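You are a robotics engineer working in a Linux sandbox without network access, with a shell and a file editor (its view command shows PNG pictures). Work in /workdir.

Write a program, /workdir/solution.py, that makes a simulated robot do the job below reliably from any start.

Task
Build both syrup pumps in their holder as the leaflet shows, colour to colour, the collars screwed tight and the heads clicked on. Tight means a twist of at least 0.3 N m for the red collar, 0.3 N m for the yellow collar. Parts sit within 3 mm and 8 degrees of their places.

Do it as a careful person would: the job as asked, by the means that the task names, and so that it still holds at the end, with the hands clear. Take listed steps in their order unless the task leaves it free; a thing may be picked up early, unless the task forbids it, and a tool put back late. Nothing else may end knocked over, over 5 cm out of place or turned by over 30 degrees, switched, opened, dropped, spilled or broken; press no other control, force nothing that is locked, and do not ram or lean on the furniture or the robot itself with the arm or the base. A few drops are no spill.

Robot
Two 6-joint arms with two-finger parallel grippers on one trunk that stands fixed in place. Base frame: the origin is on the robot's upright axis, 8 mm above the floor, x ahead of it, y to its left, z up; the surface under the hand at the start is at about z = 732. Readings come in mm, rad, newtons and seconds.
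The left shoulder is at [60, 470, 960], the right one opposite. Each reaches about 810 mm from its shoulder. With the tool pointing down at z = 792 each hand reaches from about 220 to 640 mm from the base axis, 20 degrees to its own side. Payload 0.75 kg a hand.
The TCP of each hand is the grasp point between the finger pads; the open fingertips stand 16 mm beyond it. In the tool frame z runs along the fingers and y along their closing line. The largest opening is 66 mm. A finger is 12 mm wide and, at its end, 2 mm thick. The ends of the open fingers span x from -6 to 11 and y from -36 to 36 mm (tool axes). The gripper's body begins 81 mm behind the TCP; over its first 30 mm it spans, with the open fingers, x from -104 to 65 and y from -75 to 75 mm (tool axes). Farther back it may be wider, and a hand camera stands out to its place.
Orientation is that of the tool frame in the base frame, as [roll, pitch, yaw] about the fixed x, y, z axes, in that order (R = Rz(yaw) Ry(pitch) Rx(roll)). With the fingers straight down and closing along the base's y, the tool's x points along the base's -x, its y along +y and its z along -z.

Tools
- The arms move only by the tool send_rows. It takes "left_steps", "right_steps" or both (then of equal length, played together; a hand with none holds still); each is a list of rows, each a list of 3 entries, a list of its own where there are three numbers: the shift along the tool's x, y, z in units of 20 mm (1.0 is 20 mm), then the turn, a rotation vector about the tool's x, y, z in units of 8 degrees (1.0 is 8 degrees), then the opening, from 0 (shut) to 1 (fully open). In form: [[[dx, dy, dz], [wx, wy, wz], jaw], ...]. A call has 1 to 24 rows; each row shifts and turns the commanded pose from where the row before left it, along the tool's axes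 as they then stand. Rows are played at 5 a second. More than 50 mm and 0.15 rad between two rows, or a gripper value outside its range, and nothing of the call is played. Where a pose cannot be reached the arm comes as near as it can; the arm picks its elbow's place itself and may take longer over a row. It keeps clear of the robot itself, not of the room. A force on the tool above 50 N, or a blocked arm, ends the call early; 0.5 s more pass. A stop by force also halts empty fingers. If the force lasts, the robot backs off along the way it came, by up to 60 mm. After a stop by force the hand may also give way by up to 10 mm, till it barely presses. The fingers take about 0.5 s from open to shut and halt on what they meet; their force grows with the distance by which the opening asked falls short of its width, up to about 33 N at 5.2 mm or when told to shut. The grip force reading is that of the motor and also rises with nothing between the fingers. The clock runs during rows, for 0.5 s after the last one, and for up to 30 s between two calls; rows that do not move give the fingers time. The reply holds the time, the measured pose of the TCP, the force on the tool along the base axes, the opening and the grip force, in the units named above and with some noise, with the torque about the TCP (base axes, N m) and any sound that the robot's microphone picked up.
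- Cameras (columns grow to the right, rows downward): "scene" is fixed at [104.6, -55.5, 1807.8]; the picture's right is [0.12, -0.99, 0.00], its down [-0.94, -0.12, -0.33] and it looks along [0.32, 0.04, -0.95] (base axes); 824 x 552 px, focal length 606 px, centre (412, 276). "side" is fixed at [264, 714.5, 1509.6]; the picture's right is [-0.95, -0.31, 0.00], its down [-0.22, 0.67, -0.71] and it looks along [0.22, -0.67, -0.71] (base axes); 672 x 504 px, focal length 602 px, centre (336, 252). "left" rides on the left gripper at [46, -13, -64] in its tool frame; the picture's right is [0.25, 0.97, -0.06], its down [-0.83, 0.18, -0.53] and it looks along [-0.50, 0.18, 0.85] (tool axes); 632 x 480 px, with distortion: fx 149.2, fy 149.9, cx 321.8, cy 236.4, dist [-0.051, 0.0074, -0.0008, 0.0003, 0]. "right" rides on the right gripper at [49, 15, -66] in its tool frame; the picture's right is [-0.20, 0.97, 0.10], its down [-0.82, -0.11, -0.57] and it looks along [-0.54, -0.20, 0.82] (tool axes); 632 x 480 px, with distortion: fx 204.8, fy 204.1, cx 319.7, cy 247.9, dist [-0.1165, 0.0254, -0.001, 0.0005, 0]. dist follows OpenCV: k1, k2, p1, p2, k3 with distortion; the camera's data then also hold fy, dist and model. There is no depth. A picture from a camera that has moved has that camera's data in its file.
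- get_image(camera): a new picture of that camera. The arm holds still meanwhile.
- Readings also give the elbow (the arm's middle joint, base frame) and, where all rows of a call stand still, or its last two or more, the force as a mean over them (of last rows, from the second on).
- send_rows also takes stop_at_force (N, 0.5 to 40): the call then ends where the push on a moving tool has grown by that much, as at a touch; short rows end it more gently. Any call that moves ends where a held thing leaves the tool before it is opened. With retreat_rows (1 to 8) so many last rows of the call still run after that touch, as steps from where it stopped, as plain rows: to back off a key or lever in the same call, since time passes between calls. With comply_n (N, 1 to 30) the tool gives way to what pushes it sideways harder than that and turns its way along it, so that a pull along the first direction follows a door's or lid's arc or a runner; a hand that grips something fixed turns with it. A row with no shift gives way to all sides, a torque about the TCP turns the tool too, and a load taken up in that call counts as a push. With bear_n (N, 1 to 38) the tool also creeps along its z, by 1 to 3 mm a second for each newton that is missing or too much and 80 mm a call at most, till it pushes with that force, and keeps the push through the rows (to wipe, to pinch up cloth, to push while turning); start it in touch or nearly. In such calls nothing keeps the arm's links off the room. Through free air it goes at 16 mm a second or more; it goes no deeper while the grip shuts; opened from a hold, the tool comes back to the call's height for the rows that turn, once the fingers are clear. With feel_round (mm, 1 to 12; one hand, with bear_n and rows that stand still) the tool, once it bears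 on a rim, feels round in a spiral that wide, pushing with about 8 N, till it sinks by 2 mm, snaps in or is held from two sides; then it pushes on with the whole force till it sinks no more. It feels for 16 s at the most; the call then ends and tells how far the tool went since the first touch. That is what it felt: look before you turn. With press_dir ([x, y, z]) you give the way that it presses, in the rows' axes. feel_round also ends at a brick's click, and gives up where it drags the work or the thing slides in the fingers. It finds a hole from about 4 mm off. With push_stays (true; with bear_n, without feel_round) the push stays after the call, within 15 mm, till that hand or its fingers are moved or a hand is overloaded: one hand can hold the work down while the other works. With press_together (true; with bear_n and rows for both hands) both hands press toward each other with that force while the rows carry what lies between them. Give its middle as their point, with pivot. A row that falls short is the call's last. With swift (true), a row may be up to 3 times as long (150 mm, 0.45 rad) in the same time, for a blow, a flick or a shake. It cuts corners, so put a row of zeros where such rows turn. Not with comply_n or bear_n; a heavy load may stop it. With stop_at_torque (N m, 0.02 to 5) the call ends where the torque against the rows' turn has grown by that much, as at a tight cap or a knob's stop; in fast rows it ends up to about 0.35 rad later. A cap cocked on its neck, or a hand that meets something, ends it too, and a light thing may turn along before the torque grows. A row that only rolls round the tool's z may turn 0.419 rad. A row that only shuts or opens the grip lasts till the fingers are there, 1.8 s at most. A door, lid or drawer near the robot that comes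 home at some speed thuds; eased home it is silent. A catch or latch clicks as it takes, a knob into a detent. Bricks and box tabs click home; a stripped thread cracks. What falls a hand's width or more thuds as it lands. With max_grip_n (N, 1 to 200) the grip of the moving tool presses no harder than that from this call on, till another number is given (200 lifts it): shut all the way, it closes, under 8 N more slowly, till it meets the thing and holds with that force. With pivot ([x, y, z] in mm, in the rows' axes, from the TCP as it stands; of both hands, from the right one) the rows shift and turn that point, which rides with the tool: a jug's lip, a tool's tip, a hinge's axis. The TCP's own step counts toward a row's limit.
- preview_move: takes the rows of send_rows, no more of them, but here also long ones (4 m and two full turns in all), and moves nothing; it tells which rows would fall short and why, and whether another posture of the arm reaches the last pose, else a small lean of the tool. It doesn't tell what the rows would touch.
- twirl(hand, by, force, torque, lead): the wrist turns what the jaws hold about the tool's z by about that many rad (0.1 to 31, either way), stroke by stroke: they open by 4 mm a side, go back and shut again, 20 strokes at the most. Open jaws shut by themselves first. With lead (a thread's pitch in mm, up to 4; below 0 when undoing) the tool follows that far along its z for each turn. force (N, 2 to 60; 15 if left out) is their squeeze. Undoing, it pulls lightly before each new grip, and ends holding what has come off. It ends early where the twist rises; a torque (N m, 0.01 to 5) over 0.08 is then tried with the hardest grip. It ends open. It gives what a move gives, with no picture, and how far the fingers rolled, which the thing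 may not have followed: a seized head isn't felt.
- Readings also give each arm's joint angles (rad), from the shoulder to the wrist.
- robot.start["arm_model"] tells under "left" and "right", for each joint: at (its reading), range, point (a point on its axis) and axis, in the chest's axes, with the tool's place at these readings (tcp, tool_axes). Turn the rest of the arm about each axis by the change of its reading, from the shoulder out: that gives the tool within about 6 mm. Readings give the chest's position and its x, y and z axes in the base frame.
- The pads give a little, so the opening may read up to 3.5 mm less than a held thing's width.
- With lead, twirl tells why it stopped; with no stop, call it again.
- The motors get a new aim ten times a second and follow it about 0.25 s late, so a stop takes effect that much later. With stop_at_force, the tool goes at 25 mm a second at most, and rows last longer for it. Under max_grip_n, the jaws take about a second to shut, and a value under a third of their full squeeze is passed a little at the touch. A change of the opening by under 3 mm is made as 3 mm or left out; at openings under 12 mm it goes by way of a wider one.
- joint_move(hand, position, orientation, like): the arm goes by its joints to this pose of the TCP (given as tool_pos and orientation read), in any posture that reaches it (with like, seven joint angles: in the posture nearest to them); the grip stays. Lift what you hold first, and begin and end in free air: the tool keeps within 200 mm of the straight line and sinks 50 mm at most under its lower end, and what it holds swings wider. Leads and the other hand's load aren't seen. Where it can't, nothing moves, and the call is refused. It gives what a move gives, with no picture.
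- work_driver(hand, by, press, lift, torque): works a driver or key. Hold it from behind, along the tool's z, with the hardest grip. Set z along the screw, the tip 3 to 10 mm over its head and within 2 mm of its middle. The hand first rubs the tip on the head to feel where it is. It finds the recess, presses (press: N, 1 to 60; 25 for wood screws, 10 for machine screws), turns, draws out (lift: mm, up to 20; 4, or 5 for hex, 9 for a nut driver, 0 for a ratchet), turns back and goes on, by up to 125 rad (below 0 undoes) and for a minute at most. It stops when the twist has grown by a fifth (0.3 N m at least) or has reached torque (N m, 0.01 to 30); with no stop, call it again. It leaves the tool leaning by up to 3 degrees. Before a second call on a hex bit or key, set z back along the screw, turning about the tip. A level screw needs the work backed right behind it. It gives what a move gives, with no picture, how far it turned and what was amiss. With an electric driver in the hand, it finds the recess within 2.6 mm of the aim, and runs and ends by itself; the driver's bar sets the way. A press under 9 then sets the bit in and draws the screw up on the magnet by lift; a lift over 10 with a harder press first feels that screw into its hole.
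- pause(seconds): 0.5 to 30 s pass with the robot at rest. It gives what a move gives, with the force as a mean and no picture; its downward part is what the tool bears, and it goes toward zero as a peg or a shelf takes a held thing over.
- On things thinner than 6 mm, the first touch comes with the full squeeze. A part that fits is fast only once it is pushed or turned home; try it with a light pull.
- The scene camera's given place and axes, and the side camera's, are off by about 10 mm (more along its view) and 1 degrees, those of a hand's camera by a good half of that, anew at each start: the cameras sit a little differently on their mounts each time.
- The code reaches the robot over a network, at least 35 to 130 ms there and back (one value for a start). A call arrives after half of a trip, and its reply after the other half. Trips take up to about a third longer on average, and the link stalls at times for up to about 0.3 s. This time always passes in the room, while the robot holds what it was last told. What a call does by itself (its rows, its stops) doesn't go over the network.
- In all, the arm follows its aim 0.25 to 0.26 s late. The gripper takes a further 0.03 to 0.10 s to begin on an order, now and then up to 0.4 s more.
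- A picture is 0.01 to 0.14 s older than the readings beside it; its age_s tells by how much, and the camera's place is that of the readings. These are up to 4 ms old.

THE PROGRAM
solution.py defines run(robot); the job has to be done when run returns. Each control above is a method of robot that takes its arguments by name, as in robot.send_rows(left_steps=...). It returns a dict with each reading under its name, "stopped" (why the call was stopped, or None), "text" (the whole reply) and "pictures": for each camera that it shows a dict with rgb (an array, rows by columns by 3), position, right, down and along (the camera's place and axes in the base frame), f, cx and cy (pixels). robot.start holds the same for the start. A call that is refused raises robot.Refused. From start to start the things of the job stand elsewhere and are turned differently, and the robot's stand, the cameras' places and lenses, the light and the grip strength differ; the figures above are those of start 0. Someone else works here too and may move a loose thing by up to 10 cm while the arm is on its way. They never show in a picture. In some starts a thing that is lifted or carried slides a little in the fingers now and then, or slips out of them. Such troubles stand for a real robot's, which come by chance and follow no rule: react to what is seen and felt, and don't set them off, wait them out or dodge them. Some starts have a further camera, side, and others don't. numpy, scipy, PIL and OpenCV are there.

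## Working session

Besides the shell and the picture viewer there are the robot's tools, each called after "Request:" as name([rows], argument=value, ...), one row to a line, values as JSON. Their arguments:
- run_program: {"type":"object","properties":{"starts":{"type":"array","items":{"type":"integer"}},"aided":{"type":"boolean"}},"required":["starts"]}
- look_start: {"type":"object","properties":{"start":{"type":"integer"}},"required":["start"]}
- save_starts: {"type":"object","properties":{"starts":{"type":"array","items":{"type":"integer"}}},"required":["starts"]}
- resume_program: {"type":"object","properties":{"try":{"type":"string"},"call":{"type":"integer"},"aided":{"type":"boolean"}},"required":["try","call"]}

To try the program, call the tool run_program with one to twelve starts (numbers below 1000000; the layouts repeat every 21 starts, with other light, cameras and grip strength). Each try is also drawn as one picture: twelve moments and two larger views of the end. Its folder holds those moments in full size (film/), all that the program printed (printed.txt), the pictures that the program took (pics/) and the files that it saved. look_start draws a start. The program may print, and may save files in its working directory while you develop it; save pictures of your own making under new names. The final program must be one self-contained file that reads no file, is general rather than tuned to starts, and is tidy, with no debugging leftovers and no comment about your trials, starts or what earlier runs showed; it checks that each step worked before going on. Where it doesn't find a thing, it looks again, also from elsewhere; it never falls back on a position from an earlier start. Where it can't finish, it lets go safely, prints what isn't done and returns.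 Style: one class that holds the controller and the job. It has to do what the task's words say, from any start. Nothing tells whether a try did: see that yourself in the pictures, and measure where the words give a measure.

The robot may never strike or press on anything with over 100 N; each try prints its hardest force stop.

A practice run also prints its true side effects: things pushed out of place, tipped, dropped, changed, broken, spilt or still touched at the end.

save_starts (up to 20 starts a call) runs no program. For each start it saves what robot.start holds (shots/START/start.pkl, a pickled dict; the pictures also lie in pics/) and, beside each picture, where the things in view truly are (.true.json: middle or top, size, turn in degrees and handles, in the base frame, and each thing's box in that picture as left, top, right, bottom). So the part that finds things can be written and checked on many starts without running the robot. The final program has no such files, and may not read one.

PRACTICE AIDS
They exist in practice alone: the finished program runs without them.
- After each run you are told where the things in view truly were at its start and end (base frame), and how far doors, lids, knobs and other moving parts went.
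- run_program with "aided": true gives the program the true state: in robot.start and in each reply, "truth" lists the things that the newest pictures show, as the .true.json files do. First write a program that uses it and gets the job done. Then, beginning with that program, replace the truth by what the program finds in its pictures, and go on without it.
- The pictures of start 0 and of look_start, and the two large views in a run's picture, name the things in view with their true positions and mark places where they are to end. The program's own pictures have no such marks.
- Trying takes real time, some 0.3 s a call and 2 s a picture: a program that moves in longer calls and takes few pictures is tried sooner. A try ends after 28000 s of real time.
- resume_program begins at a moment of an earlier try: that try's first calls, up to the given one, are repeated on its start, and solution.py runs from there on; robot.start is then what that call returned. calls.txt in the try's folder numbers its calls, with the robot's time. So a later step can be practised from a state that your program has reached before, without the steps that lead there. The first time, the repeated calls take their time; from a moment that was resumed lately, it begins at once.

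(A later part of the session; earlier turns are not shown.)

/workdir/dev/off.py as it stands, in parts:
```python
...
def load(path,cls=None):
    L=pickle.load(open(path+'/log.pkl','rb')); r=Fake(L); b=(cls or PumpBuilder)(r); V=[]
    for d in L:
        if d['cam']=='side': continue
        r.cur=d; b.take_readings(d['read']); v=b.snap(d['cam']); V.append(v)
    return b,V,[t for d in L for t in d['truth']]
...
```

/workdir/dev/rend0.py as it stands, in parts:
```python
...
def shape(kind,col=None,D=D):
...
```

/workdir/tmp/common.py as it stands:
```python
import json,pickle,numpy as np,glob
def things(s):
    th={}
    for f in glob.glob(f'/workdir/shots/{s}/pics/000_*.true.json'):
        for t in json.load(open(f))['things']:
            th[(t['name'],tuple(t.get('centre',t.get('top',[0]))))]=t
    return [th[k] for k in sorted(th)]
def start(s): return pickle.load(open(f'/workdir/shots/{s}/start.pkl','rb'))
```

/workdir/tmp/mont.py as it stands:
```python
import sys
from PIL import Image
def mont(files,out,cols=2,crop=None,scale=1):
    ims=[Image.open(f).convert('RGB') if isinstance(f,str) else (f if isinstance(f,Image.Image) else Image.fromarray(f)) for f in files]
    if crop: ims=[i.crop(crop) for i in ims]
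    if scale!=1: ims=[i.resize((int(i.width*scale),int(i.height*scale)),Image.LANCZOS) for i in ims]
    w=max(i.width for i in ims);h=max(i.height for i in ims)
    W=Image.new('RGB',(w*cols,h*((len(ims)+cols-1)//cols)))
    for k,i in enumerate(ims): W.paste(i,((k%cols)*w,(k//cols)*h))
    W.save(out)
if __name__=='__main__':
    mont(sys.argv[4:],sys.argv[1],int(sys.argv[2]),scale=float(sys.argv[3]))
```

View /workdir/tmp/a.png

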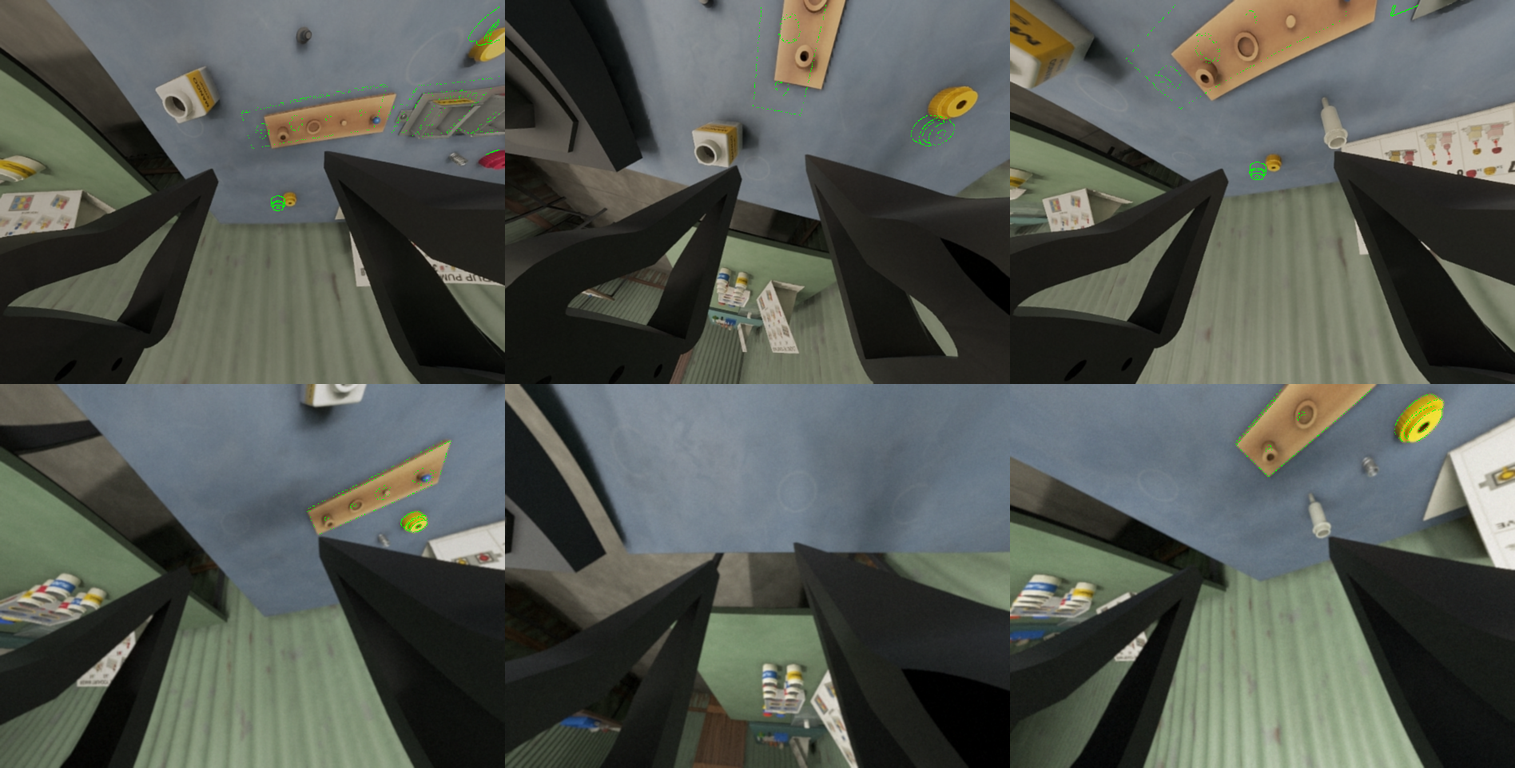

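```bash
cd /workdir && cat > tmp/t6.py <<'E'
import sys; sys.path.insert(0,'/workdir/dev')
from off import *
import glob,json
ims=[]
for s in range(21,40):
    f=glob.glob(f'shots/{s}/pics/*scene.png')[0]; im=cv2.imread(f)[...,::-1]; T=json.load(open(f[:-4]+'.true.json')); T=T if isinstance(T,list) else T['things']
    L=[t for t in T if 'leaf' in t['name']]
    if not L: continue
    bx=[v for k,v in L[0].items() if 'box' in k][0]; x=int(np.clip((bx[0]+bx[2])/2-140,0,im.shape[1]-280)); y=int(max(0,bx[3]-180)); ims.append(cv2.resize(np.ascontiguousarray(im[y:y+180,x:x+280]),None,fx=1.3,fy=1.3,interpolation=cv2.INTER_CUBIC))
mont(ims[:12],'tmp/a.png',4)
E
python tmp/t6.py
```

```text
Traceback (most recent call last):
  File "/workdir/tmp/t6.py", line 10, in <module>
    mont(ims[:12],'tmp/a.png',4)
    ~~~~^^^^^^^^^^^^^^^^^^^^^^^^
  File "/workdir/tmp/mont.py", line 7, in mont
    w=max(i.width for i in ims);h=max(i.height for i in ims)
ValueError: max() iterable argument is empty
```

View /workdir/tmp/a.png

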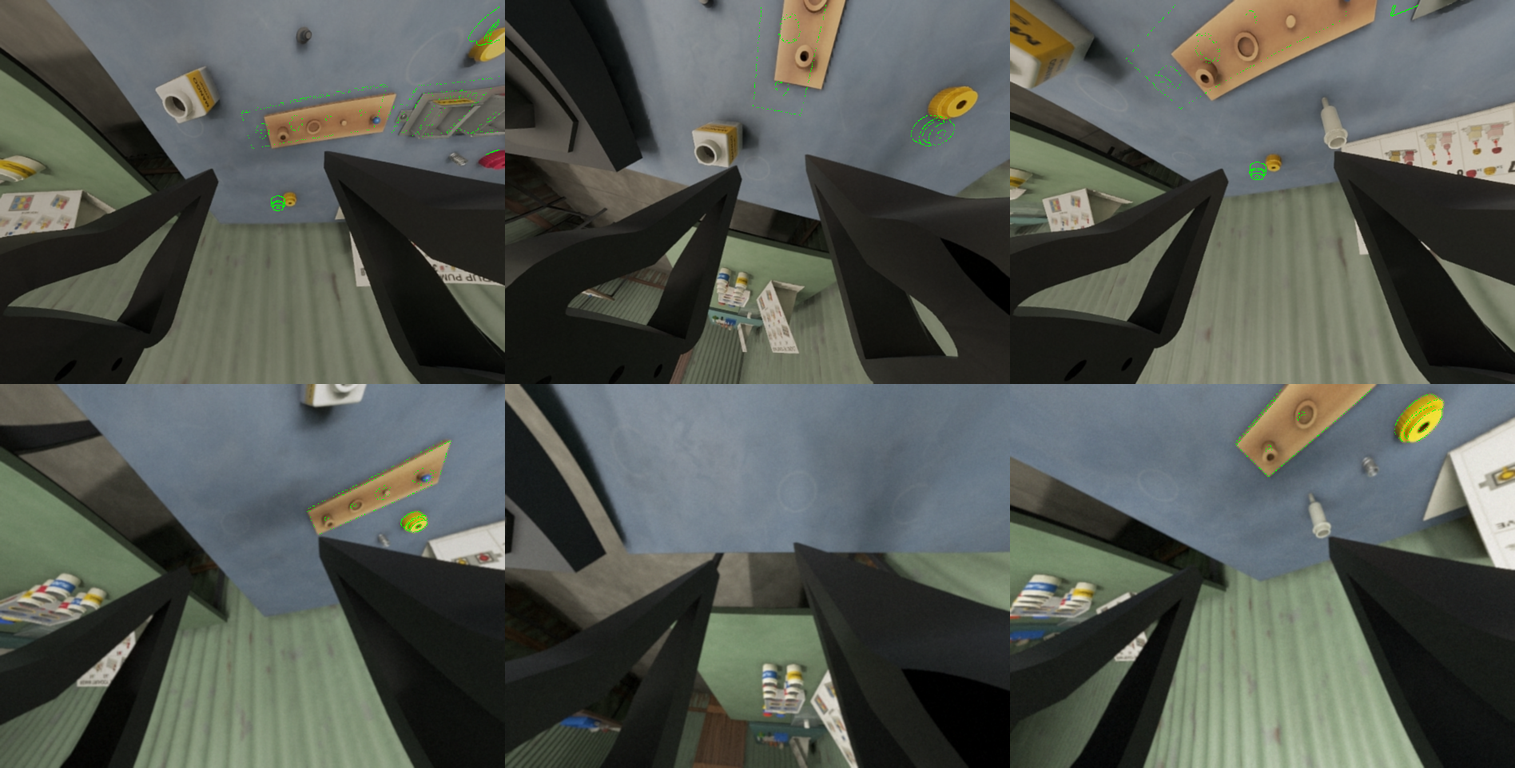

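```bash
cd /workdir && cat > tmp/t6.py <<'E'
import sys; sys.path.insert(0,'/workdir/dev')
from off import *
import glob,json
ims=[]
for s in range(21,40):
    f=glob.glob(f'shots/{s}/pics/*scene.png')[0]; im=cv2.imread(f)[...,::-1]
    g=cv2.blur(im.mean(2),(200,120)); y,x=np.unravel_index(g.argmax(),g.shape)
    x=int(np.clip(x-150,0,im.shape[1]-300)); y=int(max(0,y-90)); ims.append(cv2.resize(np.ascontiguousarray(im[y:y+190,x:x+300]),None,fx=1.2,fy=1.2,interpolation=cv2.INTER_CUBIC))
mont(ims[:12],'tmp/a.png',4); print('ok')
E
python tmp/t6.py
```

```text
ok
```

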